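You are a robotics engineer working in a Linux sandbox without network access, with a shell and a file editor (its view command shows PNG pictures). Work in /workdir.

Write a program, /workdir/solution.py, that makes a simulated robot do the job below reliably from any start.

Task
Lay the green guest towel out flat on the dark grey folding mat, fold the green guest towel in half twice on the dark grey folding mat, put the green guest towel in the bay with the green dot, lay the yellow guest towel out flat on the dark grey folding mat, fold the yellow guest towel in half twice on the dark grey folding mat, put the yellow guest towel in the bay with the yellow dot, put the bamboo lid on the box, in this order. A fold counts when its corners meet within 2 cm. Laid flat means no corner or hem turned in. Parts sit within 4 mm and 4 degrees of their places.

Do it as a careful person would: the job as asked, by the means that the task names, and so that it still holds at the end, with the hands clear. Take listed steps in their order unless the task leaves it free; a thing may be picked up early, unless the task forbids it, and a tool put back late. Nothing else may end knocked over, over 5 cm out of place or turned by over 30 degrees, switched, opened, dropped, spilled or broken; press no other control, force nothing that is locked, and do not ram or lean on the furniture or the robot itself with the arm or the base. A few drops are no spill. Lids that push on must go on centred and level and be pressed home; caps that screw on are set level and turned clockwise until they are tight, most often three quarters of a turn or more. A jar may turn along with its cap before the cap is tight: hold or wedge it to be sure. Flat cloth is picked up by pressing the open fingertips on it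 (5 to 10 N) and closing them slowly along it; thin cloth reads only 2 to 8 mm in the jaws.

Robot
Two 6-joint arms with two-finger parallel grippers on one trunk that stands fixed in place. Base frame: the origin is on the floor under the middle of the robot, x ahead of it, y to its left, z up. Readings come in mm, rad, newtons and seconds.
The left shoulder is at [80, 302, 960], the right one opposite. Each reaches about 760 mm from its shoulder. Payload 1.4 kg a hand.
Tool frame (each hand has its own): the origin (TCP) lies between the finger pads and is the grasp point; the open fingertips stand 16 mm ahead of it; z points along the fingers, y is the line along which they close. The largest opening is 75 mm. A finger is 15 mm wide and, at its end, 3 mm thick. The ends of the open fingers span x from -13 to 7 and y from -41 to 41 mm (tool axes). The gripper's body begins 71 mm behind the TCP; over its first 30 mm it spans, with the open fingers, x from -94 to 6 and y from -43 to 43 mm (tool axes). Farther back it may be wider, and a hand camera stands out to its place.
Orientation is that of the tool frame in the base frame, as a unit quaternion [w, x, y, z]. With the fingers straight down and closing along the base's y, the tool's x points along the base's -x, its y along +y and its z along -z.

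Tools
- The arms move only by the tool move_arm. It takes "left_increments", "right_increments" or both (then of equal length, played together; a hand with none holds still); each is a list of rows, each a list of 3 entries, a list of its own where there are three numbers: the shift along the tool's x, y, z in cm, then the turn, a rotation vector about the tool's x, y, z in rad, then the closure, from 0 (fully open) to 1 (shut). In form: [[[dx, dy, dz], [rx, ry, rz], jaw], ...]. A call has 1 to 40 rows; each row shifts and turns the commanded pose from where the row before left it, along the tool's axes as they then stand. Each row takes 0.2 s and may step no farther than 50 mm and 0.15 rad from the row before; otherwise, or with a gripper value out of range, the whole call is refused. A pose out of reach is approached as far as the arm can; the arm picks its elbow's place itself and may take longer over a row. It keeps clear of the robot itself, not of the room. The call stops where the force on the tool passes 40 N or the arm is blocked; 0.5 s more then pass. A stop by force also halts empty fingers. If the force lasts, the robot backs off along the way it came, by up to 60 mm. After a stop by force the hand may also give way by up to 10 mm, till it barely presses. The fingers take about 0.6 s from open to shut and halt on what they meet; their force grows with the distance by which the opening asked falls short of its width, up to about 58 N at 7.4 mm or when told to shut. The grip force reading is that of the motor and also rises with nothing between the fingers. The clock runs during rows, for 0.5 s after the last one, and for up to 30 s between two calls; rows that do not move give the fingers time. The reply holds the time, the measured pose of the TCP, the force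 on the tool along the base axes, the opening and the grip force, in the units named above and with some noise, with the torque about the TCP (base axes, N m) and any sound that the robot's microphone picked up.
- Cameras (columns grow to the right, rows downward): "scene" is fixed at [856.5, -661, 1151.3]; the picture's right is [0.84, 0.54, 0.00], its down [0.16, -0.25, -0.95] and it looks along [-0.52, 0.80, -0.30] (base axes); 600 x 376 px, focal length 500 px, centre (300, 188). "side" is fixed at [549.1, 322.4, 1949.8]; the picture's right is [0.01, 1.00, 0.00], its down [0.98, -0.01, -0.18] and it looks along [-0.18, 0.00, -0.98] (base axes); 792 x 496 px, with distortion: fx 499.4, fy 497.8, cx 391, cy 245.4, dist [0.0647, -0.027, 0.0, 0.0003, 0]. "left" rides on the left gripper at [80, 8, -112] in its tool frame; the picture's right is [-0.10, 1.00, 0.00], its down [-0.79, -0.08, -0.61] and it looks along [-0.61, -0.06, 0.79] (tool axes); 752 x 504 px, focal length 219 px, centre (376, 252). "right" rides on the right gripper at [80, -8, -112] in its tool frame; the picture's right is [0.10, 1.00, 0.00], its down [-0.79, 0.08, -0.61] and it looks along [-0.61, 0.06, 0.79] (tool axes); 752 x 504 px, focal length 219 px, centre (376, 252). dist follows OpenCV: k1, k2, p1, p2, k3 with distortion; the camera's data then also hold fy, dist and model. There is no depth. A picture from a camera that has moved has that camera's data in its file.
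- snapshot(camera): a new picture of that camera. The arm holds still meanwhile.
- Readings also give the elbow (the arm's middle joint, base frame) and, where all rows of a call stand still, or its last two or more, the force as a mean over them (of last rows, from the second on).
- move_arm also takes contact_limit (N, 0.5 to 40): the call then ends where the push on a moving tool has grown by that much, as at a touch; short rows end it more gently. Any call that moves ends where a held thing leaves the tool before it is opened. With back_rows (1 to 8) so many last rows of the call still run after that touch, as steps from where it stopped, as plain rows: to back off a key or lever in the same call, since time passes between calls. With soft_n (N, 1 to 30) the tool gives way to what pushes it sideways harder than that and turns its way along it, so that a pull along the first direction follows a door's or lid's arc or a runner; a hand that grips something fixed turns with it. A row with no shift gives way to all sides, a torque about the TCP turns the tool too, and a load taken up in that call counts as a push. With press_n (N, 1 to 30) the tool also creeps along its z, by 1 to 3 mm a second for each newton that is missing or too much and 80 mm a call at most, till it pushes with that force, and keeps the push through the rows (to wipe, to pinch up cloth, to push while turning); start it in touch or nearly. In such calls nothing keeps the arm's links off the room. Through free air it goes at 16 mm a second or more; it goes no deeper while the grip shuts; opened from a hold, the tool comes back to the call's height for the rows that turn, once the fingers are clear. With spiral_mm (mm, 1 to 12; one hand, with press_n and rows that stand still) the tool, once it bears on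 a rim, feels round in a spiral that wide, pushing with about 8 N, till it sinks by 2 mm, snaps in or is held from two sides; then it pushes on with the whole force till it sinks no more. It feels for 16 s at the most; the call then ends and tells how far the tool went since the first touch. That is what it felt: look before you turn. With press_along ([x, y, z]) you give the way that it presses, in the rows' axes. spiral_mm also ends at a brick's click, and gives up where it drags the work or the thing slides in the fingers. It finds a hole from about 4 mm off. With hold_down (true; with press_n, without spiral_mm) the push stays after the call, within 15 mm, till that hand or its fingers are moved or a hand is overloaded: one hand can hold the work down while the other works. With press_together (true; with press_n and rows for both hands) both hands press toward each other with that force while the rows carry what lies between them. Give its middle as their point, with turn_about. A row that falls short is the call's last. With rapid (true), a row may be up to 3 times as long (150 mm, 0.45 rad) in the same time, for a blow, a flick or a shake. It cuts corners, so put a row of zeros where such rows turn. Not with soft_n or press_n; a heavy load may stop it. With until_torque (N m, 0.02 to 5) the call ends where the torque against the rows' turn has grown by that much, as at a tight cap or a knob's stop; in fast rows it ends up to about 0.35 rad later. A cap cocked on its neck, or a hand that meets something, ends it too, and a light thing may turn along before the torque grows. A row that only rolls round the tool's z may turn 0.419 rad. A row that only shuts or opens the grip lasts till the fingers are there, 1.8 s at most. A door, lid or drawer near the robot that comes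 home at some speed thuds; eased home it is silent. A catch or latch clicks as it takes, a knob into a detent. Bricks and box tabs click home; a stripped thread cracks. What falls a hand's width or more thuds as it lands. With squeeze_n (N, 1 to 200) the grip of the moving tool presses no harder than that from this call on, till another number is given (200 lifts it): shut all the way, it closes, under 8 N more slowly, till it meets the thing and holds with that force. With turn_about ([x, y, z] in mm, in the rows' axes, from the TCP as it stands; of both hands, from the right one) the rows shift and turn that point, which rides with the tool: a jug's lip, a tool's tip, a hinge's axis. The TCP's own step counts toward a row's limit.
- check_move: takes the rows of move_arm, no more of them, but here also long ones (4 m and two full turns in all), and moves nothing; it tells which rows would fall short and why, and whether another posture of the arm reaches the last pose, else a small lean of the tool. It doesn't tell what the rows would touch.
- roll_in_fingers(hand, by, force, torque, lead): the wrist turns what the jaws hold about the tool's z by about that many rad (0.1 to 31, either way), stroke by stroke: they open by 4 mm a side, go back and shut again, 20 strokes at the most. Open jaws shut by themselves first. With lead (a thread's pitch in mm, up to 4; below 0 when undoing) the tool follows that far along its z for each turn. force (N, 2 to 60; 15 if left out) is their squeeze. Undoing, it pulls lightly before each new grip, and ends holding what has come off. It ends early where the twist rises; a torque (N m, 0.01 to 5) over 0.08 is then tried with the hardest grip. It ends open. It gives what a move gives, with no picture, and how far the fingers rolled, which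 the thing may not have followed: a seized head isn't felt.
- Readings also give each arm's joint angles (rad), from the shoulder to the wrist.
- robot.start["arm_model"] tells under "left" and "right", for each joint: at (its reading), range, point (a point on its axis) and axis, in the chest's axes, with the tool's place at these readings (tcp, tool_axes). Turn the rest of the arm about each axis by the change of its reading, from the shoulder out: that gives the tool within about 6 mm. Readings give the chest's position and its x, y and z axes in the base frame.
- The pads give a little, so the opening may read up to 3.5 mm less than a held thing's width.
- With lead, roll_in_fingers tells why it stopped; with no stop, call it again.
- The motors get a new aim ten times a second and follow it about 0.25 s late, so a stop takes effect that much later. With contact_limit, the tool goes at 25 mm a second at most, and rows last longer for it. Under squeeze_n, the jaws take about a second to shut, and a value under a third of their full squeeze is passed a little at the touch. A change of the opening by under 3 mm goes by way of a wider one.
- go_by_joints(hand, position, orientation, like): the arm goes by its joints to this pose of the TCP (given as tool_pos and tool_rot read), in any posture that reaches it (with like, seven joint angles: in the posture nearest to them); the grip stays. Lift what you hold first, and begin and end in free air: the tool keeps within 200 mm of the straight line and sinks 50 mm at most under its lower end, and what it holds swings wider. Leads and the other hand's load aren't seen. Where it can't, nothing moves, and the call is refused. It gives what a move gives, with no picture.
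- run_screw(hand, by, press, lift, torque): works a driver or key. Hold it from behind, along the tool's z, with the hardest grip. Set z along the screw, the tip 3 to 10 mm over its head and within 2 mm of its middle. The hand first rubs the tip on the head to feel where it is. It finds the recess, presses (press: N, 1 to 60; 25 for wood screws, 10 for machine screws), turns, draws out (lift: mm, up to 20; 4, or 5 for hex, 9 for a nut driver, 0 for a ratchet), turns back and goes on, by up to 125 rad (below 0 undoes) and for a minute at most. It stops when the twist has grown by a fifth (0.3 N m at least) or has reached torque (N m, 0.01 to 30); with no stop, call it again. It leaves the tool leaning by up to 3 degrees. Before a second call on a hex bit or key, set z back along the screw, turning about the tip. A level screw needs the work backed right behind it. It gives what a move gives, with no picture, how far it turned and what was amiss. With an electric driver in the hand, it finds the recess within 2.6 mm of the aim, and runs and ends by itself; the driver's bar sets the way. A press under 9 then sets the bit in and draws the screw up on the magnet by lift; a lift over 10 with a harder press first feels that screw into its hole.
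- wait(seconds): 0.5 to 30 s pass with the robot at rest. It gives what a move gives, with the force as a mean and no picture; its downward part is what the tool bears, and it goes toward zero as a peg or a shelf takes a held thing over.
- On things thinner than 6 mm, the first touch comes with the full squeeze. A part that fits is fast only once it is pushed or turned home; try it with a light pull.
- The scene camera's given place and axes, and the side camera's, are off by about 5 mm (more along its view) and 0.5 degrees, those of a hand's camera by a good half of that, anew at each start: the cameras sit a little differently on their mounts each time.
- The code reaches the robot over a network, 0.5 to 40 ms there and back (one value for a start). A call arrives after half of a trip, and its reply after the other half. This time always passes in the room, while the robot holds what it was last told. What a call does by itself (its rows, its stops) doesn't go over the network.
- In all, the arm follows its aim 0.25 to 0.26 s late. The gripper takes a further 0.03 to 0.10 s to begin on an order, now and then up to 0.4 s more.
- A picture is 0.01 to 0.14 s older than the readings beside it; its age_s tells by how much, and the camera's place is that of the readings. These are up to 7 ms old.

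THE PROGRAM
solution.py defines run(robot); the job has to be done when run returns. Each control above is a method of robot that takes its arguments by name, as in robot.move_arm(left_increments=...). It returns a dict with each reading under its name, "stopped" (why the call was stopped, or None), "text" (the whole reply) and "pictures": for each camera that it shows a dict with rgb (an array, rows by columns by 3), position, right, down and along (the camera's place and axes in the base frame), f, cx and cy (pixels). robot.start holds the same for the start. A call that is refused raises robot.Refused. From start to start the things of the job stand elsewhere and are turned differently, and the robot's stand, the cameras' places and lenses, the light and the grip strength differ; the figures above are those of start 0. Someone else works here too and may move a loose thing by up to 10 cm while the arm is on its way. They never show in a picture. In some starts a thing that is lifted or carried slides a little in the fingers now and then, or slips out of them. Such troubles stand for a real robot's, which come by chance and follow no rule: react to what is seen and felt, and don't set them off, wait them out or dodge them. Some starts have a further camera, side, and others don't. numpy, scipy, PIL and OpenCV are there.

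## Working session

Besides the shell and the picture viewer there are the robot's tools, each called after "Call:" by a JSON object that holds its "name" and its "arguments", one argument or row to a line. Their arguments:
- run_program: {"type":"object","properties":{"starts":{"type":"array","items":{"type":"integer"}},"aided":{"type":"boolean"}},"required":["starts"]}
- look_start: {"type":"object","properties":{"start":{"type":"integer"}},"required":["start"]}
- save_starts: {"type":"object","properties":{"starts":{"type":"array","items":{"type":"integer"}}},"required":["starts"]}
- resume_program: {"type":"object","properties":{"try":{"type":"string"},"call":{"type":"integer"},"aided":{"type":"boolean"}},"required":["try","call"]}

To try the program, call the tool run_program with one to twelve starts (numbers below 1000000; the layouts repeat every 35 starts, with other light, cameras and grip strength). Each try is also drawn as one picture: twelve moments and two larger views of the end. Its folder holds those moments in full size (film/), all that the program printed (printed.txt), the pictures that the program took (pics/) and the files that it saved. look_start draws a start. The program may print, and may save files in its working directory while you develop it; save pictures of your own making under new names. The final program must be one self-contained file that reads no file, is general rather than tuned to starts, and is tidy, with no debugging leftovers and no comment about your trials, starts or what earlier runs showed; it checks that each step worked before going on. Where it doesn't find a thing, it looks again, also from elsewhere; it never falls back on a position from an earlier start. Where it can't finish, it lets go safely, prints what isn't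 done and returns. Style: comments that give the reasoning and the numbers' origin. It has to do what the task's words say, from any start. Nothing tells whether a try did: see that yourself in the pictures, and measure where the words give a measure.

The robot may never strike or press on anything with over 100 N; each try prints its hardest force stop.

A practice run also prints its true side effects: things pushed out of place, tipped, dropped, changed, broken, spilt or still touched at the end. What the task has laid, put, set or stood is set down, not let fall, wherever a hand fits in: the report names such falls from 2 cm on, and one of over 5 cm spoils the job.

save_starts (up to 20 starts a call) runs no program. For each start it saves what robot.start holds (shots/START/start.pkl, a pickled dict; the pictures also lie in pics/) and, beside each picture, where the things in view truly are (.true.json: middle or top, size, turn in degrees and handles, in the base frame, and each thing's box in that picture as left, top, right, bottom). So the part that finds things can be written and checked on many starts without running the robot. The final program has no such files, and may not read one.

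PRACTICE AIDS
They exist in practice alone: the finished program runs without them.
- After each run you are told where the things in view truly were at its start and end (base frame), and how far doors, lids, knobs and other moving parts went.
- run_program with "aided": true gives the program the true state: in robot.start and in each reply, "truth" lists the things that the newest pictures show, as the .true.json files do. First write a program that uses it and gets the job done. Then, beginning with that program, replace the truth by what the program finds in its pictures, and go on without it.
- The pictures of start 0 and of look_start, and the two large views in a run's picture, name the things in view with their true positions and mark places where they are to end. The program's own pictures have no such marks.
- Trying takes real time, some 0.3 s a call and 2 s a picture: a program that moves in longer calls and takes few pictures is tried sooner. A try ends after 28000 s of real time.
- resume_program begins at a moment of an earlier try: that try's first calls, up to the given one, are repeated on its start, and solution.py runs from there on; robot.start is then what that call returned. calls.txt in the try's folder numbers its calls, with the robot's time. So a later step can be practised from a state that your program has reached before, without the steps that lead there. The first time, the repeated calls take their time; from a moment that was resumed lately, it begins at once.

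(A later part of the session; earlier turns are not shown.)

```bash
cd /workdir && sed -n 108,152p src/b_cam.py; cat src/d_*.py src/e_*.py
```

```text
MAT_EDGE, MAT_LINE, BAMBOO_EDGE = range(3)
MAT_OUTLINE = Outline(rectangle(*MAT, 0, MAT_EDGE)
                      + [((t * MAT[0], 15 - MAT[1], 0), (t * MAT[0], MAT[1] - 15, 0), MAT_LINE) for t in (-.5, 0, .5)]
                      + [((15 - MAT[0], t * MAT[1], 0), (MAT[0] - 15, t * MAT[1], 0), MAT_LINE) for t in (-.5, 0, .5)])


def edge_strength(profiles, kinds):
    """How much each place along each profile (inside to outside) looks like its kind of edge; 1 is a clear one."""
    def shifted(k):
        return profiles[:, 4 + k:profiles.shape[1] - 4 + k]

    def light(k):
        return shifted(k).mean(2)

    inside, outside = (shifted(-2) + shifted(-3)) / 2, (shifted(2) + shifted(3)) / 2
    change = outside - inside
    bluer, greener = change[..., 2] - change[..., 0], change[..., 1] - change[..., 0]
    grey = (np.abs(inside[..., 2] - inside[..., 0] - 0.05) < 0.25) & \
           (np.abs(inside[..., 1] - (inside[..., 0] + inside[..., 2]) / 2) < 0.12)
    # The table is lighter than the mat and some 0.15 bluer; the printed lines are a tenth lighter.
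    border = (light(1) - light(-1)) / 0.2 * grey * np.clip((bluer - 0.02) / 0.06, 0, 1) * \
             (bluer < 0.45) * (greener > 0.02) * (greener < 0.35)
    line = (light(0) - np.maximum(inside.mean(2), outside.mean(2))) / 0.06 * grey * (np.abs(change).max(2) < 0.1)
    rim = (bamboo(shifted(-1)) - bamboo(shifted(1))) * 1.5 * (bamboo(inside) > 0.6) * (bamboo(outside) < 0.4)
    return np.maximum(np.nan_to_num(np.choose(kinds[:, None], [border, line, rim])), 0)


def edge_search(view, outline, pivot, reach):
    """Edge strengths up to reach pixels to either side of each sample, and how a change of the camera moves it."""
    u = view.pixels(outline.points)
    rows, columns = view.log.shape[:2]
    seen = ((outline.points - view.p) @ view.R[:, 2] > 40) & (u > -reach).all(1) & (u < (columns + reach, rows + reach)).all(1)
    if seen.sum() < 5:
        return None
    points, along, u = outline.points[seen], outline.along[seen], u[seen]
    tangent = view.pixels(points + 5 * along) - view.pixels(points - 5 * along)
    normal = tangent[:, ::-1] * (-1, 1) / np.maximum(np.linalg.norm(tangent, axis=1), 1e-6)[:, None]
    normal[((view.pixels(points + np.cross(along, UP)) - u) * normal).sum(1) < 0] *= -1
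    across = np.arange(-reach - 4, reach + 5)
    grid = (u[:, None, None] + normal[:, None, None] * across[:, None, None]
            + tangent[:, None, None] * np.linspace(-0.5, 0.5, 7)[:, None])
    profiles = view.sample(grid.reshape(len(u), -1, 2)).reshape(len(u), len(across), 7, 3).mean(2)
    slopes = np.stack([((view.moved(d, pivot).pixels(points) - u) * normal).sum(1) / d.sum()
                       for d in np.diag([0.1] * 3 + [1e-3] * 3)], 1)
    return edge_strength(profiles, outline.kinds[seen]), slopes, outline.kinds[seen]


# ---------------------------------------------------------------------------------------------
# Finding things
# ---------------------------------------------------------------------------------------------

class Map:
    """A square-celled grid on a level plane; rows run along the block's x, columns along its y."""

    def __init__(self, block, cell):
        self.block, self.cell = block, cell
        x, y = (np.arange(-half, half + cell / 2, cell) for half in block.half)
        self.points = at(block.p, block.top) + x[:, None, None] * block.R[:, 0] + y[:, None] * block.R[:, 1]

    def colours(self, view):
        return view.sample(view.pixels(self.points))

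    def place(self, cells):
        """Base-frame points of (row, column) pairs."""
        return self.points[0, 0] + self.cell * np.asarray(cells, float) @ self.block.R[:, :2].T

    def cells(self, points):
        return (points - self.points[0, 0]) @ self.block.R[:, :2] / self.cell

    def read(self, image, points):
        return ndimage.map_coordinates(image, np.moveaxis(self.cells(points), -1, 0), order=1, mode="nearest")


def best_rectangle(grid, inside, around, half, yaws, band=25.0):
    """The rectangle that gathers the most of inside within it and of around in a band round it."""
    reach = int((np.hypot(*half) + band) / grid.cell) + 1
    cells = np.mgrid[-reach:reach + 1, -reach:reach + 1].transpose(1, 2, 0) * grid.cell
    best = -np.inf, None, None
    for yaw in yaws:
        beyond = (np.abs(cells @ (grid.block.R.T @ rot(UP * yaw))[:2, :2]) - half).max(2)
        within = ramp(beyond, grid.cell / 2, -grid.cell / 2)
        score = sum(cv2.filter2D(np.float32(image), -1, np.float32(weights), borderType=cv2.BORDER_CONSTANT)
                    for image, weights in ((inside, within), (around, ramp(beyond - band, grid.cell / 2, -grid.cell / 2) - within))) / within.sum()
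        if score.max() > best[0]:
            best = float(score.max()), grid.points.reshape(-1, 3)[score.argmax()], yaw
    return best


def shifted(image, offset):
    """The image as seen from offset (rows, columns) further on."""
    return cv2.warpAffine(image, vec((1, 0, -offset[1]), (0, 1, -offset[0])), image.shape[1::-1], borderValue=(np.nan,) * 3)


def find_mat(views):
    """The mat's rough pose, and the share of its border that supports it.

    A hand camera's place is not yet known to better than 25 mm on the table, so each edge may be that far off.
    """
    grid = Map(Block(vec(450, 50), 0, (450, 700), TABLE), 4.0)
    count = 24
    evidence = np.zeros((count,) + grid.points.shape[:2], np.float32)
    for view in views:
        colours = cv2.GaussianBlur(grid.colours(view), (3, 3), 0.6)
        for k in range(count):
            step = heading(2 * np.pi * k / count)[:2]
            inside = shifted(colours, -2 * step)
            light, greener, bluer = tints(shifted(colours, 2 * step) - inside)
            edge = ramp(light, 0.1, 0.25) * ramp(greener, 0.03, 0.08) * ramp(bluer, 0.04, 0.1) * (bluer < 0.3)
            edge = np.nan_to_num(edge * (np.abs(tints(inside)[2] - 0.05) < 0.2) * (np.abs(tints(inside)[1] - 0.03) < 0.13))
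            straight = np.nan_to_num(np.mean([shifted(edge, step[::-1] * (t, -t)) for t in range(-6, 7, 2)], 0)) ** 2
            evidence[k] += cv2.GaussianBlur(cv2.dilate(straight, np.ones((5, 5))), (0, 0), 3) / len(views)
    evidence = np.sqrt(evidence)
    best = 0, None
    for yaw in np.radians(np.arange(-75, 76, 1.5)):
        outline = Outline(rectangle(*MAT, 0, MAT_EDGE)).placed(np.zeros(3), rot(UP * yaw))
        score = np.mean([np.nan_to_num(shifted(evidence[round(bearing(np.cross(along, UP)) * count / (2 * np.pi)) % count],
                                               np.rint(point[:2] / grid.cell)))
                         for point, along in zip(outline.points[1::3], outline.along[1::3])], 0)
        if score.max() > best[0]:
            best = float(score.max()), Block(grid.points.reshape(-1, 3)[score.argmax()], yaw, MAT, TABLE)
    return best[::-1]


def find_case(views, area, top, without=(), flat=False):
    """The rough pose of a bamboo rectangle of the box's size, and its score (1 at best).

    The walls of the box seem to lean differently in each view, so only what all views take for bamboo counts;
    for the flat lid it is what most of them do.
    """
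    grid = Map(Block(area.p, area.yaw, area.half, top), 4.0)
    colours = [cv2.GaussianBlur(grid.colours(view), (3, 3), 0.6) for view in views]
    wood = np.ma.masked_invalid([np.maximum(bamboo(c), 0.6 * green(c)) for c in colours])
    wood = (np.ma.median(wood, 0) if flat else wood.min(0)).filled(np.nan)
    inside, around = np.nan_to_num(2 * wood - 1), np.nan_to_num(0.5 - wood)
    for block in without:
        inside[block.covers(grid.points, -20)] = -1
    score, middle, yaw = best_rectangle(grid, inside, around, CASE, area.yaw + np.radians(np.arange(-90, 90, 3)))
    return Block(middle, yaw, CASE, top), score


def refine_case(views, case, foot, spread=10.0):
    """Fit the outline of the box or the lid to its edges. Returns it with its uncertainty in mm.

    A side that faces the camera ends at its foot, one that faces away at its top.
    """
    covariance = np.diag(vec(spread, spread, 0.01, 1e-4, 1e-4, spread / 200) ** 2)
    for view in views:
        eye = case.local(view.p)
        lines = []
        for a, b, kind in rectangle(*case.half, 0, BAMBOO_EDGE):
            faces = np.cross(np.subtract(b, a), UP) @ (eye - a) > 0
            lines.append((at(a, (foot if faces else case.top) - TABLE), at(b, (foot if faces else case.top) - TABLE), kind))
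        change, information, fits = align(view, Outline(lines).placed(case.p, case.R), case.p, np.zeros(6), covariance)
        if fits >= 12:
            case = Block(case.p - change[:3], case.yaw - change[5], case.half, case.top)
            # Views differ by about a millimetre, however many edges they show.
            blur = np.diag(vec(1, 1, 1, 0.004, 0.004, 0.004) ** 2)
            covariance = np.linalg.inv(np.linalg.inv(covariance) + np.linalg.inv(np.linalg.inv(information) + blur))
    return case, float(np.sqrt(np.linalg.eigvalsh(covariance[:2, :2]).max()))


def green_dots(views, case):
    """How much of a green dot shows in the middle of either half of a case, from -x to +x."""
    dots = []
    for x in (-BAY, BAY):
        grid = Map(Block(case.point(x, 0), case.yaw, (45, 45), BOX_FLOOR), 3.0)
        dots.append(max(np.nansum(green(grid.colours(view))) * 9 / (np.pi * 25 ** 2) for view in views))
    return dots


# ---------------------------------------------------------------------------------------------
# The towel's outline
# ---------------------------------------------------------------------------------------------

SPACING = 2.0       # mm between the points of an outline


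def line_through(points):
    """A point and the direction of the best line, pointing from the first point to the last, and the scatter."""
    middle = points.mean(0)
    _, spread, axes = np.linalg.svd(points - middle, full_matrices=False)
    return middle, axes[0] * np.sign(axes[0] @ (points[-1] - points[0])), spread[1] / np.sqrt(len(points))


def crossing(first, second):
    (p, d), (q, e) = first[:2], second[:2]
    return p + d * np.cross(q - p, e)[2] / np.cross(d, e)[2]


class Corner:
    """A point of the outline that juts out: one of the towel's own corners, or just the end of a fold."""

    def __init__(self, shape, index, reach):
        self.index = index
        sides = [line_through(shape.at(index + way * np.arange(3, max(7, min(20, room - 2)))))
                 for way, room in zip((-1, 1), reach)]
        self.angle = float(np.arccos(np.clip(sides[0][1] @ sides[1][1], -1, 1)))
        self.inward = unit(sides[0][1] + sides[1][1])
        self.tip = crossing(*sides) if 0.3 < self.angle < 2.8 else shape.at(index)
        self.blunt = float(np.linalg.norm(shape.at(index + np.arange(-5, 6)) - self.tip, axis=1).min())
        if self.blunt > 8:
            self.tip = shape.at(index)
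        self.wavy = max(side[2] for side in sides)
        fan = np.array([self.tip + rot(UP * turn * self.angle) @ self.inward * radius
                        for radius in (14, 20, 26, 32, 38, 44) for turn in (-0.25, -0.12, 0, 0.12, 0.25)])
        self.shading = float(np.std(shape.grid.read(shape.light, fan)))
        self.hidden = bool(shape.grid.read(shape.near_unseen, self.tip[None])[0] > 0.5)
        self.odds = (np.exp(-((self.angle - 1.53) / 0.45) ** 2 - (self.blunt / 6) ** 2 - (self.wavy / 1.5) ** 2
                            - (self.shading / 0.15) ** 2) * (0.2 if self.hidden else 1))


class Shape:
    """A towel as seen from above: its outline, anticlockwise, and the corners of that."""

    def __init__(self, grid, cover, light):
        self.grid, self.light = grid, light
        self.near_unseen = np.float32(ndimage.binary_dilation(np.isnan(cover), iterations=int(10 / grid.cell)))
        cover = cv2.GaussianBlur(np.nan_to_num(cover), (0, 0), 1.2 / grid.cell)
        labels, count = ndimage.label(ndimage.binary_opening(cover > 0.5, iterations=2))
        sizes = np.bincount(labels.ravel())[1:] * grid.cell ** 2
        if not count or sizes.max() < 5000:
            raise Trouble("the towel is not in sight")
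        self.mask = ndimage.binary_fill_holes(ndimage.binary_dilation(labels == sizes.argmax() + 1, iterations=3)
                                              & (cover > 0.5))
        self.area = self.mask.sum() * grid.cell ** 2
        self.middle = at(grid.place(ndimage.center_of_mass(self.mask)), TABLE)
        contours = cv2.findContours(np.uint8(self.mask), cv2.RETR_EXTERNAL, cv2.CHAIN_APPROX_NONE)[0]
        points = grid.place(max(contours, key=len)[:, 0, ::-1])
        points[:, 2] = TABLE
        points = ndimage.gaussian_filter1d(points, 1.5 / grid.cell, axis=0, mode="wrap")
        if np.cross(points - self.middle, np.roll(points, -1, 0) - self.middle)[:, 2].sum() < 0:
            points = points[::-1]
        way = np.r_[0, np.cumsum(np.linalg.norm(np.roll(points, -1, 0) - points, axis=1))]
        self.outline = np.array([np.interp(np.arange(0, way[-1], SPACING), way[:-1], column, period=way[-1])
                                 for column in points.T]).T
        self.whole = grid.read(self.near_unseen, self.outline).mean() < 0.02
        self.turn = self.turning(8)
        peaks = np.flatnonzero((np.abs(self.turn) > 0.55)
                               & (np.abs(self.turn) == ndimage.maximum_filter1d(np.abs(self.turn), 13, mode="wrap")))
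        gaps = (np.roll(peaks, -1) - peaks - 1) % len(self.outline) + 1
        self.corners = [Corner(self, peak, (gaps[k - 1], gaps[k])) for k, peak in enumerate(peaks) if self.turn[peak] > 0]

    def at(self, index):
        return self.outline[index % len(self.outline)]

    def turning(self, reach):
        before = self.outline - np.roll(self.outline, reach, 0)
        after = np.roll(self.outline, -reach, 0) - self.outline
        return np.arctan2(np.cross(before, after)[:, 2], (before * after).sum(1))

    def square(self):
        """The four corners, anticlockwise, if the towel lies open with none turned in; else None."""
        corners = sorted(sorted(self.corners, key=lambda corner: -corner.odds)[:4], key=lambda corner: corner.index)
        if len(corners) < 4 or any(abs(c.angle - np.pi / 2) > 0.5 or c.blunt > 7 for c in corners):
            return None
        tips = np.array([corner.tip for corner in corners])
        sides = np.linalg.norm(tips - np.roll(tips, 1, 0), axis=1)
        spanned = np.cross(tips[2] - tips[0], tips[3] - tips[1])[2] / 2
        return tips if sides.min() > 0.75 * TOWEL and sides.max() < 1.08 * TOWEL and abs(self.area / spanned - 1) < 0.08 else None

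    def side(self, yaw):
        """The points, in order, of the side that faces about yaw."""
        out = heading(yaw)
        normals = np.cross(np.roll(self.outline, -4, 0) - np.roll(self.outline, 4, 0), UP)
        points = self.outline[(normals @ out > 0.85 * np.linalg.norm(normals, axis=1))
                              & (self.outline @ out > (self.outline @ out).max() - 40)]
        if len(points) < 20:
            raise Trouble("the towel has no four straight sides")
        return points[np.argsort(points @ np.cross(UP, out))][4:-4]

    def rectangle(self, yaw):
        """The outline as a block whose x points to the side that faces about yaw, and its share of the block's area."""
        for _ in range(2):
            yaw = bearing(line_through(self.side(yaw))[1]) - np.pi / 2
        front, left, back, right = (np.median(self.side(out) @ heading(out)) for out in yaw + np.arange(4) * np.pi / 2)
        block = Block(rot(UP * yaw) @ vec(front - back, left - right, 0) / 2, yaw, ((front + back) / 2, (left + right) / 2), TABLE)
        return block, self.area / (4 * block.half.prod())

    def hem(self, corner, way):
        """How many points the outline runs on from a corner (way: +1 or -1) without a kink."""
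        count = 12
        while count * SPACING < TOWEL and abs(self.turn[(corner.index + way * count) % len(self.turn)]) < 0.5:
            count += 1
        return count


def cloth(colours, colour):
    """1 for the towel of that colour (for yellow, bamboo too), 0 for the mat and the table."""
    return green(colours) if colour == "green" else ramp(colours[..., 1] - colours[..., 2], 0.1, 0.6)


def at_fingertip(arm, view, second, colour):
    """Whether the towel's colour fills the place just ahead of either fingertip, while a second view shows none
    on the table behind that place."""
    p, R = arm.pose
    patch = vec(*[(0, arm.width / 2 - inward, ahead) for inward in (0, 4, 8) for ahead in (30, 40, 50)])
    near = np.array([patch, patch * (1, -1, 1)]) @ R.T + p
    behind = view.p + (near - view.p) * (view.p[2] - TABLE) / np.maximum(view.p[2] - near[..., 2:], 1)
    own, other = (np.nan_to_num(cloth(v.sample(v.pixels(points)), colour)).mean(1) for v, points in ((view, near), (second, behind)))
    return bool(((own > 0.6) & (other < 0.3)).any())


def towel_shape(views, colour, area, blocks, height=5.0):
    """The outline of the towel of that colour within an area of the table. What lies higher seems to shift from
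    view to view, so only what all views take for towel counts."""
    grid = Map(Block(area.p, area.yaw, area.half, TABLE + height), 1.25)
    covers, lights = [], []
    for view in views:
        colours = grid.colours(view.without(blocks))
        light, greener, bluer = tints(colours)
        grey = (np.abs(greener - 0.03) < 0.1) & (np.abs(bluer - 0.05) < 0.15) & (light < np.nanmedian(light) + 0.1)
        if grey.sum() > 2000:
            colours = colours - np.median(colours[grey], 0)       # the mat sets the white balance
        covers.append(cloth(colours, colour))
        lights.append(colours.mean(2))
    seen = np.maximum(np.isfinite(lights).sum(0), 1)
    return Shape(grid, np.fmin.reduce(covers), np.nansum(lights, 0) / seen)


class Closeup:
    """The open corner of a folded towel in one picture, from about above it. The origin is where the top layer's
    corner is expected; the coordinates (mm) run toward the hems and toward the open end."""

    STEPS = np.arange(-100, 45, 0.5)

    def __init__(self, view, colour, origin, hems, end, boxed):
        self.view, self.origin, self.axes = view, origin, np.array([hems, end])
        colours = view.sample(view.pixels(origin + self.STEPS[:, None, None] * hems + self.STEPS[:, None] * end))
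        self.seen = np.isfinite(colours[..., 0])
        middle = np.ix_(*[np.abs(self.STEPS + 42) < 15] * 2)
        beyond = self.seen & (np.abs(np.maximum.outer(self.STEPS, self.STEPS) - 19) < 5)
        if not (self.seen[middle].any() and beyond.any()):
            raise Trouble("the towel's corner is hidden")
        colours = np.nan_to_num(colours - np.nanmedian(colours[middle], (0, 1)))
        self.light = cv2.GaussianBlur(colours.mean(2), (0, 0), 1.2)
        _, greener, bluer = tints(cv2.GaussianBlur(colours, (0, 0), 1.8))
        # Bamboo is redder than the yellow towel, whose shaded layers are redder too but also less blue.
        tint = np.minimum(greener, greener - bluer) if colour == "green" else greener - 0.25 * bluer if boxed else -bluer
        cover = tint > (0.5 if boxed else 0.65) * np.median(tint[beyond])
        labels = ndimage.label(ndimage.binary_opening(cover & self.seen, iterations=3))[0]
        self.mask = ndimage.binary_fill_holes(labels == np.bincount(labels[middle].ravel(), minlength=2)[1:].argmax() + 1)
        if self.mask[middle].sum() < 0.5 * self.seen[middle].sum() or self.mask[beyond].mean() > 0.5:
            raise Trouble("the folded towel is not where it was laid")

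    def read(self, image, points):
        return ndimage.map_coordinates(np.float32(image), np.moveaxis((points - self.STEPS[0]) * 2, -1, 0), order=1, mode="nearest")

    def lines(self, axis, other):
        """Offsets, slopes and points of short lines across that axis, which end 4 mm short of a place on the other."""
        offsets, slopes, along = np.arange(-55, 35, 0.5), np.linspace(-0.5, 0.5, 21), np.linspace(-13, 13, 24)
        across = offsets[:, None, None] + slopes[:, None] * along
        return offsets, slopes, np.stack(np.broadcast_arrays(across, along + other - 17)[::1 - 2 * axis], -1)

    def top_edge(self, axis, other):
        """Where on that axis the innermost line lies across which it gets darker outward. The top layer's edge makes
        a step of 0.2 or more within 2 mm; wrinkles and grain stay under 0.085."""
        offsets, slopes, points = self.lines(axis, other)
        light = self.read(np.where(self.mask, self.light, self.light - 0.3), points)
        strength = np.percentile(ndimage.maximum_filter1d(light[:-4] - light[4:], 3, axis=0), 30, axis=2)
        best = strength.max(1)
        clear = np.flatnonzero((best > 0.085) & (best == ndimage.maximum_filter1d(best, 5)))
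        if not len(clear):
            raise Trouble("the towel's top layer cannot be made out")
        return offsets[clear[0]] + 17 * slopes[strength[clear[0]].argmax()]

    def outer_edge(self, axis, other):
        """Where on that axis the line lies along which the outline runs."""
        offsets, slopes, points = self.lines(axis, other)
        cover = self.read(self.mask, points).mean(2)
        k, slope = np.unravel_index((cover[:-4] - cover[4:]).argmax(), cover[4:].shape)
        return offsets[k + 2] + 12 * slopes[slope]

    def tips(self):
        """The points at which the outline juts out toward the hems and the end."""
        contour = max(cv2.findContours(np.uint8(self.mask), cv2.RETR_EXTERNAL, cv2.CHAIN_APPROX_NONE)[0], key=len)
        points = ndimage.gaussian_filter1d(contour[:, 0, ::-1] / 2 + self.STEPS[0], 1.5, axis=0, mode="wrap")
        sides = [np.roll(points, way, 0) - points for way in (-10, 10)]
        jut = -sum(side / np.maximum(np.linalg.norm(side, axis=1, keepdims=True), 0.1) for side in sides)
        sharp = np.linalg.norm(jut, axis=1)         # 1.4 at a right angle
        outward = ((self.read(ndimage.minimum_filter(self.seen, 15), points) > 0.9) & (self.read(self.mask, points - 2 * jut) > 0.5)
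                   & (jut.sum(1) > 1.1 * sharp) & (sharp > 0.4) & (points > -70).all(1))
        if not outward.any():
            raise Trouble("the towel's corner cannot be made out")
        outmost = points[outward][points[outward].sum(1).argmax()]
        near = outward & (np.linalg.norm(points - outmost, axis=1) < 30) & (sharp > 0.65)
        return [outmost, *points[near & (sharp == ndimage.maximum_filter1d(sharp, 11, mode="wrap"))]]

    def corners(self, drop):
        """The top layer's corner, and those that show of the layers that lie by about drop below it."""
        top = vec(0, -25)
        for axis in (0, 1, 0, 1):
            top[axis] = self.top_edge(axis, top[1 - axis])
        tips = self.tips()
        # A layer that sticks out along one side has its corner at least that far out, even if no tip shows.
        lower = np.array(tips + [(top[0] - 3, self.outer_edge(1, min(top[0], tips[0][0]) - 4))])
        eye = self.view.p - self.origin
        lower = lower + (lower - self.axes @ eye) * drop / eye[2]
        return self.origin + np.vstack([top, lower]) @ self.axes


def farthest(points):
    return max(dist(a, b) for a in points for b in points)
```

```bash
cd /workdir && cat src/f_*.py
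```

```text
# ---------------------------------------------------------------------------------------------
# Looking round
# ---------------------------------------------------------------------------------------------

def aside(arm):
    """Where a hand waits: high on its own side, out of the other one's way."""
    p = vec(270, 360 * arm.side, 1000)
    return Way(p, arm.downward(p, 0, 0.2))


class Watcher(Body):
    """Knows where the mat, the box, the lid and the towels are."""

    def __init__(self, robot):
        super().__init__(robot)
        self.mat = self.work = self.box = self.lid = None
        self.places, self.outlines = {}, {}
        self.waiting = None         # the colour of a towel that lies on the mat until its turn comes
        self.obstacles = None

    @property
    def blocks(self):
        """What the hands must keep clear of."""
        return [block for block in (self.box, self.lid) if block] if self.obstacles is None else self.obstacles

    @contextlib.contextmanager
    def among(self, blocks):
        """Keep clear of these blocks only, for a while."""
        self.obstacles = blocks
        try:
            yield
        finally:
            self.obstacles = None

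    def look(self, arm):
        return placed_view(arm, self.hand_view(arm), self.mat)

    def get_bearings(self):
        """Find the mat, calibrate both arms on it, and find the box, the lid and the towels."""
        views = [self.hand_view(self.arms[HANDS.index(name)], picture) if name in HANDS else View(picture)
                 for name, picture in self.robot.start["pictures"].items()]
        for x, y, yaw in ((280, 200, -0.2), (280, 320, 0.5), (330, 130, -0.6)):
            self.move({arm: Way(p := vec(x, y * arm.side, 1020), arm.downward(p, yaw * arm.side, 0.3), OPEN)
                       for arm in self.arms}, rest=1)
            views += [self.hand_view(arm) for arm in self.arms]
            self.mat, support = find_mat(views)
            if support > 0.3:
                break
        else:
            raise Trouble("the mat was not found")
        self.work = self.choose_work()
        views = self.survey(self.work.p)
        # Unlike postures let the errors of the single joints be told apart.
        for x, y, z, yaw, lean in ((-70, 130, 150, -1.3, 0.1), (30, 120, 190, -0.7, 0.5), (40, 160, 150, 0.3, 0.45),
                                   (-110, 230, 260, 0.3, 0.15)):
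            self.move({arm: Way(p := arm.nearer(self.work.point(x, y * arm.side, z), 0.6),
                                arm.downward(p, self.work.yaw + yaw * arm.side, lean)) for arm in self.arms}, rest=1)
            views += [self.look(arm) for arm in self.arms]
        for side in (0, 1, -1):
            if side:
                views += self.survey(self.mat.point(0, 300 * side))
            with contextlib.suppress(Trouble):
                self.find_box_and_lid(views)
                break
        else:
            raise Trouble("the box and its lid were not found")
        for colour in COLOURS:
            self.places[colour] = self.mat.p
            with contextlib.suppress(Trouble):
                self.outline_in(views[:2], colour)

    def around_mat(self):
        return Block(self.mat.p, self.mat.yaw, self.mat.half + (110, 90), TABLE)

    def choose_work(self):
        """The square of the mat where each hand best reaches its side of a towel. The hands need 60 mm beside the box;
        while another towel waits, the square keeps to the box's half of the mat."""
        def cost(square):
            reach = max(dist(square.point(x, 100 * arm.side), arm.foot) for arm in self.arms for x in (-100, 100))
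            near = square.corners()[:, 0].min()
            tight = sum(max(0, 60 - block.gap(square.corners())) for block in self.blocks)
            crowded = max(0, 85 - self.mat.local(square.p)[1] * self.boxward(self.mat)) if self.waiting else 0
            return reach + 2 * max(0, 295 - near) + 2 * tight + 1.5 * crowded

        return min((Block(self.mat.point(x, y), self.mat.yaw + turn, (TOWEL / 2, TOWEL / 2), TABLE)
                    for x in range(-40, 41, 10) for y in range(-105, 106, 10) for turn in (0, -np.pi / 2, np.pi / 2)), key=cost)

    def boxward(self, block):
        """1 if the box stands to the left of that block, -1 if to its right."""
        return 1 if block.local(self.box.p)[1] > 0 else -1

    def whole_table(self):
        return Block(self.mat.p, self.mat.yaw, self.mat.half + (200, 400), TABLE)

    def find_box_and_lid(self, views):
        """Both are bamboo rectangles of one size; the box is the one with a green dot on its floor."""
        guess = find_case(views, self.whole_table(), BOX_SEEN, [self.mat])[0]
        if max(green_dots(views, guess)) < 0.3:
            guess = find_case(views, self.whole_table(), BOX_SEEN, [self.mat, guess])[0]
        box = refine_case(views, Block(guess.p, guess.yaw, CASE, BOX_TOP), TABLE, 20)[0]
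        dots = green_dots(views, box)
        if max(dots) < 0.3:
            raise Trouble("the box with its dots was not found")
        self.box = Block(box.p, box.yaw + np.pi * (dots[1] > dots[0]), CASE, BOX_TOP)        # green lies toward -x
        self.lid = self.lid_in(views, self.whole_table(), 0, [self.mat, self.box])

    def box_in(self, views):
        """The box near where it was last seen; its dots may be covered by now."""
        area = Block(self.box.p, self.box.yaw, (330, 250), TABLE)
        guess, score = find_case(views, area, BOX_SEEN)
        if score < 0.6:
            raise Trouble("the box was not found")
        yaw = self.box.yaw + wrap(guess.yaw - self.box.yaw, np.pi)
        box, doubt = refine_case(views, Block(guess.p, yaw, CASE, BOX_TOP), TABLE, 12)
        self.note("box", box, score, doubt)
        if doubt > 2.5:
            raise Trouble("the box's edges were not found")
        return box

    def lid_in(self, views, area, rise, without):
        """The lid within an area; rise is the height of what it lies on."""
        guess, score = find_case(views, area, TABLE + rise + PLUG + PLATE, without, flat=True)
        lid, doubt = refine_case(views, guess, TABLE + rise + PLUG, 8)
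        self.note("lid", lid, score, doubt)
        if score < 0.55 or doubt > 2.5:
            raise Trouble("the lid was not found")
        return lid

    def survey(self, target, turn=0.0, close=False):
        """A picture by each hand, which shows 240 mm round the target (close: 150 mm) short of the fingers."""
        height, back = (900, 10) if close else (1045, 92)
        ways = {}
        for arm in self.arms:
            yaw = self.work.yaw + turn - 0.2 * arm.side
            p = at(target, height) - back * heading(yaw) + 115 * arm.side * heading(self.work.yaw + np.pi / 2)
            p = arm.nearer(vec(max(p[0], 270), p[1], p[2]), 0.45)
            # The camera stands 110 mm behind and 85 mm over the TCP; the target is to show well short of the fingers.
            sight = np.arctan2((target - p) @ heading(yaw) + 110, p[2] + 85 - TABLE)
            ways[arm] = Way(p, arm.downward(p, yaw, np.clip(sight - 0.15, 0.2, 0.55)), OPEN, 0)
        self.reach(ways)
        return [self.look(arm) for arm in self.arms]

    def peer(self, target, offset, height):
        """A picture of the target by whichever hand best holds its camera this high over a place offset from it."""
        eye = at(target + offset, TABLE + height)
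        options = []
        for arm, turn, lean in itertools.product(self.arms, np.arange(-2.0, 2.1, 0.25), (-0.25, 0, 0.25)):
            with contextlib.suppress(Trouble):
                R = facing(arm.outward(eye) + turn, lean)
                for _ in range(2):
                    R = arm.leaned(eye - R @ Arm.CAMERA, R, room=0.2)
                p = eye - R @ Arm.CAMERA
                behind, beside, depth = (target - eye) @ R
                # The picture begins 0.19 rad short of the tool's z, and the fingers hide it from 0.55 rad on.
                seen = np.arctan2(-behind, depth)
                if -0.04 < seen < 0.42 and abs(beside) < 0.8 * depth and can_stand(arm, p, R, self.blocks, OPEN):
                    options.append((abs(seen - 0.25) + 0.1 * abs(turn) + dist(p, arm.foot) / 2000, arm, Way(p, R, OPEN, 0)))
        for _, arm, way in sorted(options, key=lambda option: option[0])[:12:2]:
            if route := self.route({arm: way}):
                self.move(route, rest=1)
                return self.look(arm)
        raise Trouble("no camera can be held over the folded towel")

    def route(self, ways, then=()):
        """Waypoints through free air to these poses, after which the poses in then can follow; None if there are none.

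        A hand that has no part in it is put aside. The arms go at once if they pass each other, else one makes way.
        """
        ways = {arm: ways.get(arm) or aside(arm) for arm in self.arms}
        high = {arm: Way(at(arm.goal[0], max(arm.goal[0][2], 880))) for arm in self.arms}
        routes = [{arm: [ways[arm]] for arm in self.arms}, {arm: [high[arm], ways[arm]] for arm in self.arms}]
        routes += [{arm: [high[arm], Way(), ways[arm], Way()], other: [high[other], aside(other), Way(), ways[other]]}
                   for arm, other in (self.arms, self.arms[::-1])]
        for route in routes:
            if self.allows({arm: route[arm] + [poses.get(arm, Way()) for poses in then] for arm in self.arms}):
                return route
        return None

    def reach(self, ways):
        route = self.route(ways)
        if route is None:
            raise Trouble("no free way for the arms")
        self.move(route, rest=1)

    def towel(self, colour, close=False):
        """The towel's outline. If part of it is hidden, it is looked at from elsewhere as well."""
        views, shape = [], None
        clinging = dict.fromkeys(self.arms, 0)
        for turn, fallback in ((0, self.places[colour]), (0.35, self.mat.point(0, 130)), (-0.35, self.mat.point(0, -130))):
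            views += self.survey(shape.middle if shape else fallback, turn, close and not turn)
            pair = [view.without(self.blocks) for view in views[-2:]]
            for arm, view, second in zip(self.arms, pair, pair[::-1]):
                clinging[arm] += at_fingertip(arm, view, second, colour)
                if clinging[arm] == 2:
                    raise Snag(arm)
            if self.waiting not in (None, colour):
                with contextlib.suppress(Trouble):
                    self.outline_in(views, self.waiting)
            try:
                shape = self.outline_in(views, colour)
            except Trouble:
                continue
            if turn or (shape.whole and not any(clinging.values())):
                return shape
        raise Lost(f"the {colour} towel was not found")

    def outline_in(self, views, colour):
        shape = towel_shape(views, colour, self.around_mat(), self.blocks)
        self.places[colour], self.outlines[colour] = shape.middle, shape.outline
        return shape

    def apart_from_other(self, colour, spot):
        """How far a spot is from the outline of the other towel; negative on that towel."""
        return min((-cv2.pointPolygonTest(np.float32(outline[:, :2]), tuple(spot[:2]), True)
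                    for name, outline in self.outlines.items() if name != colour), default=np.inf)
```

```bash
cd /workdir && cat src/g_*.py
```

```text
# ---------------------------------------------------------------------------------------------
# Laying a towel flat
# ---------------------------------------------------------------------------------------------

PINCH_WIDTH = 55.0      # less does not raise a pleat that the pads can take
PEEL_WIDTHS = (24.0, 31.0, 38.0, 45.0, PINCH_WIDTH)
ROUNDS = 40             # looks at a towel before it is given up
ELBOW_ROOM = 55.0       # round a flat towel, for the fingertip that stands beside it in the second fold
STRETCH_MOST = 330.0    # the diagonal, less the two pinches
SPAN = 255.0            # the side of a flat towel's outline, which takes in the cloth's thickness


class Grip:
    """A place to pinch a towel: at a corner, or on a hem."""

    def __init__(self, spot, inward, corner):
        self.spot, self.inward, self.corner = spot, inward, corner

    @classmethod
    def at_corner(cls, corner):
        """So far in that both open fingertips are on the cloth."""
        depth = np.clip(33 / np.tan(corner.angle / 2), 28, 55)
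        return cls(corner.tip + depth * corner.inward, corner.inward, True)

    @classmethod
    def on_hem(cls, shape, index):
        inward = np.cross(UP, unit(shape.at(index + 6) - shape.at(index - 6)))
        return cls(shape.at(index) + 28 * inward, inward, False)


def grip_choices(shape):
    """Ways to take the towel up, each with the odds that it helps.

    Hung from two neighbouring corners a towel falls open. Hung from a corner and a point of its hem it
    shows two such corners when laid down, and hung from anywhere its lowest point is a corner.
    """
    choices = []
    count = len(shape.outline)
    for corner in shape.corners:
        grip = Grip.at_corner(corner)
        choices.append((0.06 * corner.odds + 0.002, [grip]))
        for other in shape.corners:
            run = (other.index - corner.index) % count * SPACING
            if other is not corner and run < count * SPACING / 2 and 120 < dist(corner.tip, other.tip) < 1.1 * TOWEL:
                neighbours = 0.15 + 0.85 * np.exp(-((run - TOWEL) / (25 if run > TOWEL else 55)) ** 2)
                choices.append((corner.odds * other.odds * neighbours, [grip, Grip.at_corner(other)]))
        for way in (-1, 1):
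            run = min(shape.hem(corner, way), 100) - 6
            if run * SPACING > 90:
                choices.append((0.3 * corner.odds * ramp(run * SPACING, 30, 170), [grip, Grip.on_hem(shape, corner.index + way * run)]))
    return choices


def standing(stands, height, **rest):
    """stands: {arm: (spot, R)}. The waypoints with the fingertips this high over the spots."""
    return {arm: Way(touching(spot, R, height), R, **rest) for arm, (spot, R) in stands.items()}


class Spreader(Watcher):
    """Pinches towels, hangs them from one hand or two, and lays them down."""

    random = np.random.default_rng(0)

    def stances(self, arm, grip, leans=(0.15,)):
        """The ways in which a hand can stand on a grip: cost, yaw and orientation. A corner is best pinched across."""
        found = []
        for yaw in bearing(grip.inward) + np.arange(-6, 6) * np.pi / 6:
            if abs(wrap(yaw - arm.outward(grip.spot))) < 2:
                for lean in {level_lean(arm, grip.spot, yaw, self.blocks, PINCH_WIDTH, lean) for lean in leans} - {None}:
                    askew = abs(wrap(yaw - bearing(grip.inward), np.pi)) * grip.corner
                    found.append((0.6 * askew + 0.5 * abs(lean - 0.15), yaw, facing(yaw, lean)))
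        return found

    def touch_down(self, stands, start, height, push):
        """Lower the hands from start until they bear on the cloth with push. Returns how high each one stands.

        Near its shoulder an arm is so stiff that a few unforeseen layers would make 40 N: so it goes in steps
        worth 12 N, and stays where the cloth holds it up.
        """
        levels, going = dict.fromkeys(stands, start), list(stands)
        while going:
            for arm in going:
                levels[arm] = max(height, levels[arm] - 12 * arm.give())
            try:
                self.move({arm: standing(stands, levels[arm], push=push)[arm] for arm in going}, step=9, rest=1)
            except Trouble as trouble:
                # After a stop by force the hand barely presses: it takes up the push again where it is.
                self.note("touch", str(trouble))
                levels.update({arm: max(levels[arm], min(arm.tip[2] - TABLE - 2, levels[arm] + 12)) for arm in going})
                self.move({arm: standing(stands, levels[arm], push=push)[arm] for arm in going}, step=9, rest=1)
            held = {arm: arm.tip[2] - TABLE - 4 for arm in going}
            going = [arm for arm in going if levels[arm] > max(height, held[arm])]
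            levels.update({arm: max(levels[arm], level) for arm, level in held.items()})
        return levels

    def pinch(self, stands, width=PINCH_WIDTH, exact=False, height=0.0, push=PINCH_PUSH):
        """Press the open fingertips on the cloth, close them along it and lift a little. Returns where they touched."""
        def over(rise, **rest):
            return {arm: standing(stands, levels[arm] + rise, **rest)[arm] for arm in stands}

        self.reach(standing(stands, height + 70, width=width))
        for arm in stands:
            self.look(arm)          # calibrates the arm in this very posture
        start = height + (16 if exact else 30)
        self.move(standing(stands, start), step=30)
        self.settle(stands, 1.0 if exact else 4.0)
        levels = self.touch_down(stands, start, height, push)
        touched = {arm: arm.tip for arm in stands}
        try:
            # A row that moves a little lasts 0.2 s; one that only shuts would wait for the fingers.
            self.move(over(-0.3, width=0), rows=6, rest=2)
        except Trouble as trouble:
            # Cloth that shifts under the closing fingers can end the call; the pinch is good all the same.
            self.note("closing", str(trouble))
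            self.move(over(0, width=0, push=push / 2), rows=4, rest=2)
        self.move(over(12, push=0), rows=2)
        self.check_hold(stands)
        return touched

    def peel(self, stands, height=0.0):
        """Pinch the top layer only. The pleats of lower layers are lower, so the narrowest pinch that holds is taken."""
        for width in PEEL_WIDTHS[:-1]:
            with contextlib.suppress(Slip):
                return self.pinch(stands, width, height=height, push=5)
        return self.pinch(stands, PEEL_WIDTHS[-1], height=height)

    def check_hold(self, arms):
        if any(arm.width < 1.5 for arm in arms):
            raise Slip("the towel is not in the fingers")

    def release(self, arms, width=45.0):
        """Open, and draw the fingers back along themselves, then up."""
        self.move({arm: Way(width=width) for arm in arms}, rest=1)
        self.move({arm: [Way(p := arm.goal[0] - 35 * arm.goal[1][:, 2]), Way(p + 50 * UP)] for arm in arms}, step=30)

    def let_go(self):
        """After a mishap: lower what is still held onto the mat, open, and rise."""
        holding = [arm for arm in self.arms if arm.jaw > 0.9 and arm.width > 1.5]
        for ways in ({arm: Way(at(arm.goal[0], min(arm.goal[0][2], TABLE + 45)), push=0) for arm in holding},
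                     {arm: Way(width=PINCH_WIDTH, push=0) for arm in self.arms},
                     {arm: Way(at(arm.goal[0] + 30 * unit(arm.goal[0] - self.other(arm).goal[0]), max(arm.goal[0][2], 870)))
                      for arm in self.arms}):
            with contextlib.suppress(Trouble):
                if ways:
                    self.move(ways, step=30, rest=1)

    def recover(self, trouble):
        self.note("trouble", str(trouble))
        if isinstance(trouble, Snag):
            with contextlib.suppress(Trouble):
                self.pull_off(trouble.arm)
        self.let_go()

    def pull_off(self, caught):
        """Free a finger that a towel clings to: the other hand takes the hanging cloth and pulls it off.
        Where it takes it, and how the caught hand is turned, differs from try to try."""
        other = self.other(caught)
        top = self.work.point(-10, 0, 300)
        below = top - self.random.uniform(140, 190) * UP
        above, beside = facing(caught.outward(top), 0.8), facing(other.outward(top), 1.3)
        self.reach({caught: Way(top - TIP * above[:, 2], above, 0), other: Way(below - 120 * at(beside[:, 2], 0), beside, OPEN)})
        self.move({other: Way(below + 10 * at(beside[:, 2], 0))}, step=25, rest=2)
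        self.move({other: Way(width=0)}, rest=1)
        self.move({caught: Way(width=OPEN)})
        if other.width < 1.5:
            return
        # The soft arms pull with 30 N when told to stand 200 mm farther apart than the cloth allows.
        left, turn = heading(self.work.yaw + np.pi / 2), self.random.uniform(0, 1.2)
        self.move({arm: Way(self.work.point(-10, 220 * arm.side, 170), tipped(facing(self.work.yaw - turn * arm.side), -arm.side * left, 0.9))
                   for arm in self.arms}, step=12, rest=1)
        self.move({arm: Way(p := self.work.point(-20, 125 * arm.side, 170), arm.downward(p)) for arm in self.arms})

    def pair(self, middle, yaw, apart, turns, roll=0.0):
        """Both hands with their fingertips to the left and right of middle, in a frame that faces along yaw.

        turns are the hands' yaws in that frame; roll leans them ahead. They lean apart as far as they need to.
        """
        frame = rot(UP * yaw)
        for tilt in np.arange(0.1, 0.85, 0.1):
            ways = {}
            for arm in self.arms:
                tips = middle + frame[:, 1] * arm.side * apart / 2
                R = frame @ rot([0, -roll, 0]) @ rot([-arm.side * tilt, 0, 0]) @ facing(turns[arm])
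                R = arm.leaned(tips - TIP * R[:, 2], R)
                ways[arm] = Way(tips - TIP * R[:, 2], R)
            if arms_gap(*(arm_balls(arm, way.p, way.R) for arm, way in ways.items())) > 8:
                return ways
        raise Trouble("the hands would be too close")

    def move_pair(self, poses, **options):
        self.move({arm: [ways[arm] for ways in poses] for arm in self.arms}, **options)

    def pair_options(self, grips):
        """The ways for both hands to take two grips so that the towel will hang untwisted, best first.

        Each holds: cost, the gap between the arms, the stands, the yaw of the pair of hands, the side of them
        on which the towel lies, and each hand's yaw in that frame when it pinches and when the towel hangs.
        """
        found = []
        for taken in (dict(zip(self.arms, grips)), dict(zip(self.arms, grips[::-1]))):
            yaw = bearing(taken[self.left].spot - taken[self.right].spot) - np.pi / 2
            swing = wrap(self.work.yaw - yaw)
            if abs(swing) > 2.1:
                continue
            # The towel keeps its face up, so it will lie on that side of the hands on which it lies now.
            side = np.sign(sum(grip.inward for grip in grips) @ heading(yaw)) or 1
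            options = {}
            for arm, grip in taken.items():
                inward = bearing(vec(side, -arm.side * grip.corner))
                options[arm] = []
                for cost, hand_yaw, R in self.stances(arm, grip, (0.15, 0.45, 0.7)):
                    ahead = arm.outward(self.work.point(0, 100 * arm.side)) - self.work.yaw
                    wanted = wrap(hand_yaw - bearing(grip.inward) + inward - ahead)
                    turn = np.clip(wanted, -1.45, 1.45)
                    options[arm].append((cost + abs(wanted - turn), arm_balls(arm, touching(grip.spot, R), R),
                                         (grip.spot, R), (hand_yaw - yaw, ahead + turn)))
            for left, right in itertools.product(*options.values()):
                stands, turns = (dict(zip(self.arms, values)) for values in zip(left[2:], right[2:]))
                found.append((left[0] + right[0] + 0.3 * abs(swing), arms_gap(left[1], right[1]), stands, yaw, side, turns))
        return sorted(found, key=lambda option: option[0])

    def hoisting(self, stands, yaw, turns, top):
        """The poses by which both hands lift what they have pinched and bring it to top, side by side."""
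        spots = [spot for spot, _ in stands.values()]
        middle, apart = at(np.mean(spots, 0), TABLE + 85), min(dist(*spots), 175)
        swing = wrap(self.work.yaw - yaw)
        poses = [standing(stands, 85, width=0, push=0)]
        for t in np.linspace(0, 1, 3 + int(abs(swing) / 0.35))[1:]:
            p = at(middle + (top - middle) * t, middle[2] + (top - middle)[2] * min(1, 1.6 * t))
            poses.append(self.pair(p, yaw + swing * t, apart,
                                   {arm: last + (1 - t) * wrap(first - last) for arm, (first, last) in turns.items()}))
        return poses

    def hang_from_two(self, grips):
        """Pinch, lift, draw the towel taut between the hands and lay it over the work square.
        Returns False if the hands cannot take these grips."""
        # What hangs below the fingers: a side less the pinch from two corners, else up to most of the diagonal.
        length = 205 if all(grip.corner for grip in grips) else 260
        top = self.work.point(-20, 0, length + 45)
        least = 8
        for _, gap, stands, yaw, side, turns in self.pair_options(grips):
            if gap > least:
                with contextlib.suppress(Trouble):
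                    poses = self.hoisting(stands, yaw, turns, top)
                    # Friction may leave each hand some 6 mm nearer to the other.
                    nearer = {arm: (spot + 6 * unit(stands[self.other(arm)][0] - spot), R) for arm, (spot, R) in stands.items()}
                    if self.route(standing(stands, 70, width=PINCH_WIDTH), [standing(nearer, 0, push=PINCH_PUSH)] + poses):
                        break
                self.note("refused", gap)
                least = max(least + 2, min(gap, 60) + 6)        # try one with more room
        else:
            return False
        self.pinch(stands)
        self.move_pair(poses, step=35)
        turns = {arm: last for arm, (_, last) in turns.items()}
        # The arms are soft: they stay behind their command once the cloth is taut.
        for apart in np.arange(dist(self.left.tip, self.right.tip) + 20, STRETCH_MOST, 20):
            self.move(self.pair(top, self.work.yaw, apart, turns), rest=1)
            self.check_hold(self.arms)
            reached = dist(self.left.tip, self.right.tip)
            if reached < apart - 22:
                break
        self.note("taut", reached, apart, side)
        way = -side * heading(self.work.yaw)
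        for shift in (0, 15, 30, 50):
            end = self.work.p + 97 * way + shift * unit(self.mat.p - self.work.p)
            poses = [self.pair(p, self.work.yaw, reached + 8, turns) for p in laying_path(end, way, length)]
            if self.allows({arm: [ways[arm] for ways in poses] + [Way(width=45)] for arm in self.arms}):
                break
        self.move_pair(poses, step=30)
        self.check_hold(self.arms)
        self.release(self.arms)
        return True

    def pinch_with_one(self, grips, layered=False):
        """Pinch the first of these grips that a hand reaches, and return that arm; None if there is none."""
        for grip in grips:
            options = [(cost + dist(grip.spot, arm.foot) / 200 + 0.3 * abs(wrap(yaw - arm.outward(grip.spot))), arm, R)
                       for arm in self.arms for cost, yaw, R in self.stances(arm, grip)]
            for _, arm, R in sorted(options, key=lambda option: option[0])[:8]:
                stands = {arm: (grip.spot, R)}
                if self.route(standing(stands, 70, width=PINCH_WIDTH), [standing(stands, 0, push=PINCH_PUSH)]):
                    (self.peel if layered else self.pinch)(stands)
                    return arm
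        return None

    def trail(self, arm, end=None, way=None):
        """Lift what the hand holds and lay it out along way, so that a corner trails; by default across the work
        square toward the shoulder."""
        if end is None:
            way = -heading(self.work.yaw - arm.side * 0.9)
            end = self.work.p + 130 * way
        rise = 300 if self.box.covers(arm.tip) else 200
        path = [arm.nearer(p + TIP * UP, 1.1) for p in [at(arm.tip, TABLE + rise)] + laying_path(end, way, 310, slide=10)]
        self.move({arm: [Way(p, arm.downward(p)) for p in path]}, step=35)
        self.check_hold([arm])
        self.release([arm])

    def ranked(self, colour, choices, whim):
        """The choices of grips, best first. Near the other towel the fingers would take both. whim varies the order,
        lest a bad choice repeat."""
        def odds(choice):
            crowded = any(self.apart_from_other(colour, grip.spot) < 45 for grip in choice[1])
            return choice[0] * self.random.lognormal(0, whim) * (0.01 if crowded else 1)

        return [grips for _, grips in sorted(choices, key=odds, reverse=True)]

    def spread(self, colour, shape, whim, singly):
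        """One round of taking the towel up and laying it down."""
        for grips in self.ranked(colour, [choice for choice in grip_choices(shape) if len(choice[1]) == 1 or not singly], whim):
            self.note("choice", 0, [(g.spot, g.corner) for g in grips])
            if len(grips) == 2:
                if self.hang_from_two(grips):
                    return
            elif arm := self.pinch_with_one(grips, singly):
                self.trail(arm)
                return
        raise Trouble("no hand reaches the towel")

    def drag(self, spot, shift, width=0.0, push=3.0):
        """Press the fingertips on the cloth and slide it along; open ones stand across the way."""
        stop = spot + shift + 10 * unit(shift)      # the hand trails its command by about a centimetre while it rubs
        options = [(dist(spot, arm.foot) / 200 + abs(lean) + (2 * abs(wrap(yaw - bearing(shift), np.pi)) if width else abs(turn)),
                    arm, facing(yaw, lean))
                   for arm in self.arms for turn in np.arange(-1.5, 1.6, 0.25) for yaw in [arm.outward(spot) + turn]
                   for lean in [level_lean(arm, stop, yaw, self.blocks, width)]
                   if lean is not None and can_stand(arm, touching(spot, facing(yaw, lean)), facing(yaw, lean), self.blocks, width, push)]
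        for _, arm, R in sorted(options, key=lambda option: option[0])[:8]:
            stands = {arm: (spot, R)}
            if route := self.route(standing(stands, 70, width=width), [standing(stands, 0, push=push), standing({arm: (stop, R)}, 0)]):
                break
        else:
            raise Trouble("no hand reaches the towel")
        self.move(route, rest=1)
        self.move(standing(stands, 20), step=30)
        self.settle([arm], 3.0)
        level = self.touch_down(stands, 20, 0, push)[arm]
        self.move({arm: Way(touching(stop, R, level))}, step=12, rest=1)
        self.move({arm: [Way(arm.goal[0] - 10 * unit(shift), push=0), Way(touching(spot + shift, R, 70))]}, step=30)

    def intrusion(self, margin):
        """The way out, and how deep each point of the waiting towel's outline is in the work square and this margin."""
        outline = self.outlines.get(self.waiting, np.zeros((0, 3)))
        away = -self.boxward(self.mat) * self.mat.R[:, 1]
        return away, (TOWEL / 2 + margin - (outline - self.work.p) @ away) * self.work.covers(outline, margin)

    def make_room(self, whim):
        """Get the waiting towel out of the way: slide it a little, or lay it out, long and narrow, along the mat's edge."""
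        self.outlines.pop(self.waiting)
        try:
            shape = self.towel(self.waiting)
        except Lost:
            return                  # it lies under the other one
        away, depths = self.intrusion(ELBOW_ROOM)
        self.note("room", self.waiting, shape, depths.max())
        deepest = shape.outline[depths > depths.max() - 15].mean(0)
        if depths.max() > 45:
            way = self.mat.R[:, 0] * -np.sign(self.mat.R[0, 0])
            end = self.mat.p + (MAT[1] - 75) * away + 150 * way
            while end[0] < 295:     # nearer than this, the hand would meet the robot
                end = end - 5 * way
            choices = [choice for choice in grip_choices(shape) if len(choice[1]) == 1]
            if arm := self.pinch_with_one(grip for grip, in self.ranked(self.waiting, choices, whim)):
                self.trail(arm, end, way)
                self.places[self.waiting] = end - 130 * way
                self.outlines.pop(self.waiting)
                return
        if depths.max() > 0:
            self.drag(deepest + 30 * unit(away + unit(shape.middle - deepest)), away * min(depths.max() + 10, 70), OPEN)

    def smooth(self, shape, tips):
        """Slack shows as two corners being too near each other: draw out the corner that is most so."""
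        short = slack(tips)
        spans = tips[:, None] - tips
        pulls = (spans * (short / np.maximum(np.linalg.norm(spans, axis=2), 1))[..., None]).sum(1)
        k = np.linalg.norm(pulls, axis=1).argmax()
        self.drag(tips[k] + 24 * unit(shape.middle - tips[k]), unit(pulls[k]) * (short[k].max() + 5))

    def lay_flat(self, colour, folded=False):
        """Returns the corners of the flat towel."""
        areas, slacks, clearings = [], [], 0
        for _ in range(ROUNDS):
            try:
                shape = self.towel(colour)
                tips = shape.square()
                self.note("shape", colour, shape, tips)
                margin = ELBOW_ROOM if tips is not None or not areas else 10
                if clearings < 5 and self.intrusion(margin)[1].max(initial=0) > 10:
                    clearings += 1
                    self.make_room(0.1 * clearings)
                    continue
                if tips is not None:
                    way = self.work.p - shape.middle
                    astray = not (shape.whole and self.mat.covers(tips).all() and self.box.gap(tips) > 30)
                    if np.linalg.norm(way) > (12 if astray else 65):
                        # Pulled by its leading edge, it stays flat.
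                        self.drag(shape.middle + 90 * unit(way), unit(way) * min(np.linalg.norm(way), 90), OPEN)
                        continue
                    slacks.append(slack(tips).sum())
                    gaining = len(slacks) < 3 or slacks[-1] < 0.85 * slacks[-3]
                    if slack(tips).max() < (6 if gaining else 10) and self.mat.covers(tips).all():
                        return tips
                    if gaining:
                        self.smooth(shape, tips)
                        continue
                # Pinched through both layers, a towel that lies doubled is laid down doubled again and again.
                areas.append(shape.area / TOWEL ** 2)
                doubled = (len(areas) >= 3 and np.ptp(areas[-3:]) < 0.07 and areas[-1] < 0.7) or (folded and len(areas) == 1)
                slacks = []
                self.places[colour] = self.work.p
                self.spread(colour, shape, min(0.06 * len(areas), 0.6), doubled)
            except Lost:
                raise
            except Trouble as trouble:
                self.recover(trouble)
        raise Trouble(f"the {colour} towel does not lie flat")


def slack(tips):
    """By how much each two of four corners are nearer to each other than those of a flat towel."""
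    flat = SPAN * np.sqrt([np.roll((0, 1, 2, 1), k) for k in range(4)])
    return np.maximum(flat - np.linalg.norm(tips[:, None] - tips, axis=2), 0)


def laying_path(end, way, length, slide=35.0):
    """Fingertip places that lay down a cloth hanging by length. They follow an arc that sets out level, so the
    lower hem is dragged from the moment it meets the table and cannot curl under."""
    steps = ((-50, length + 25), (0, length), (0.3 * length, 0.9 * length), (0.6 * length, 0.72 * length),
             (0.9 * length, 0.44 * length), (length + slide / 2, 35), (length + slide, 12))
    return [at(end + way * (x - length - slide), TABLE + z) for x, z in steps]
```

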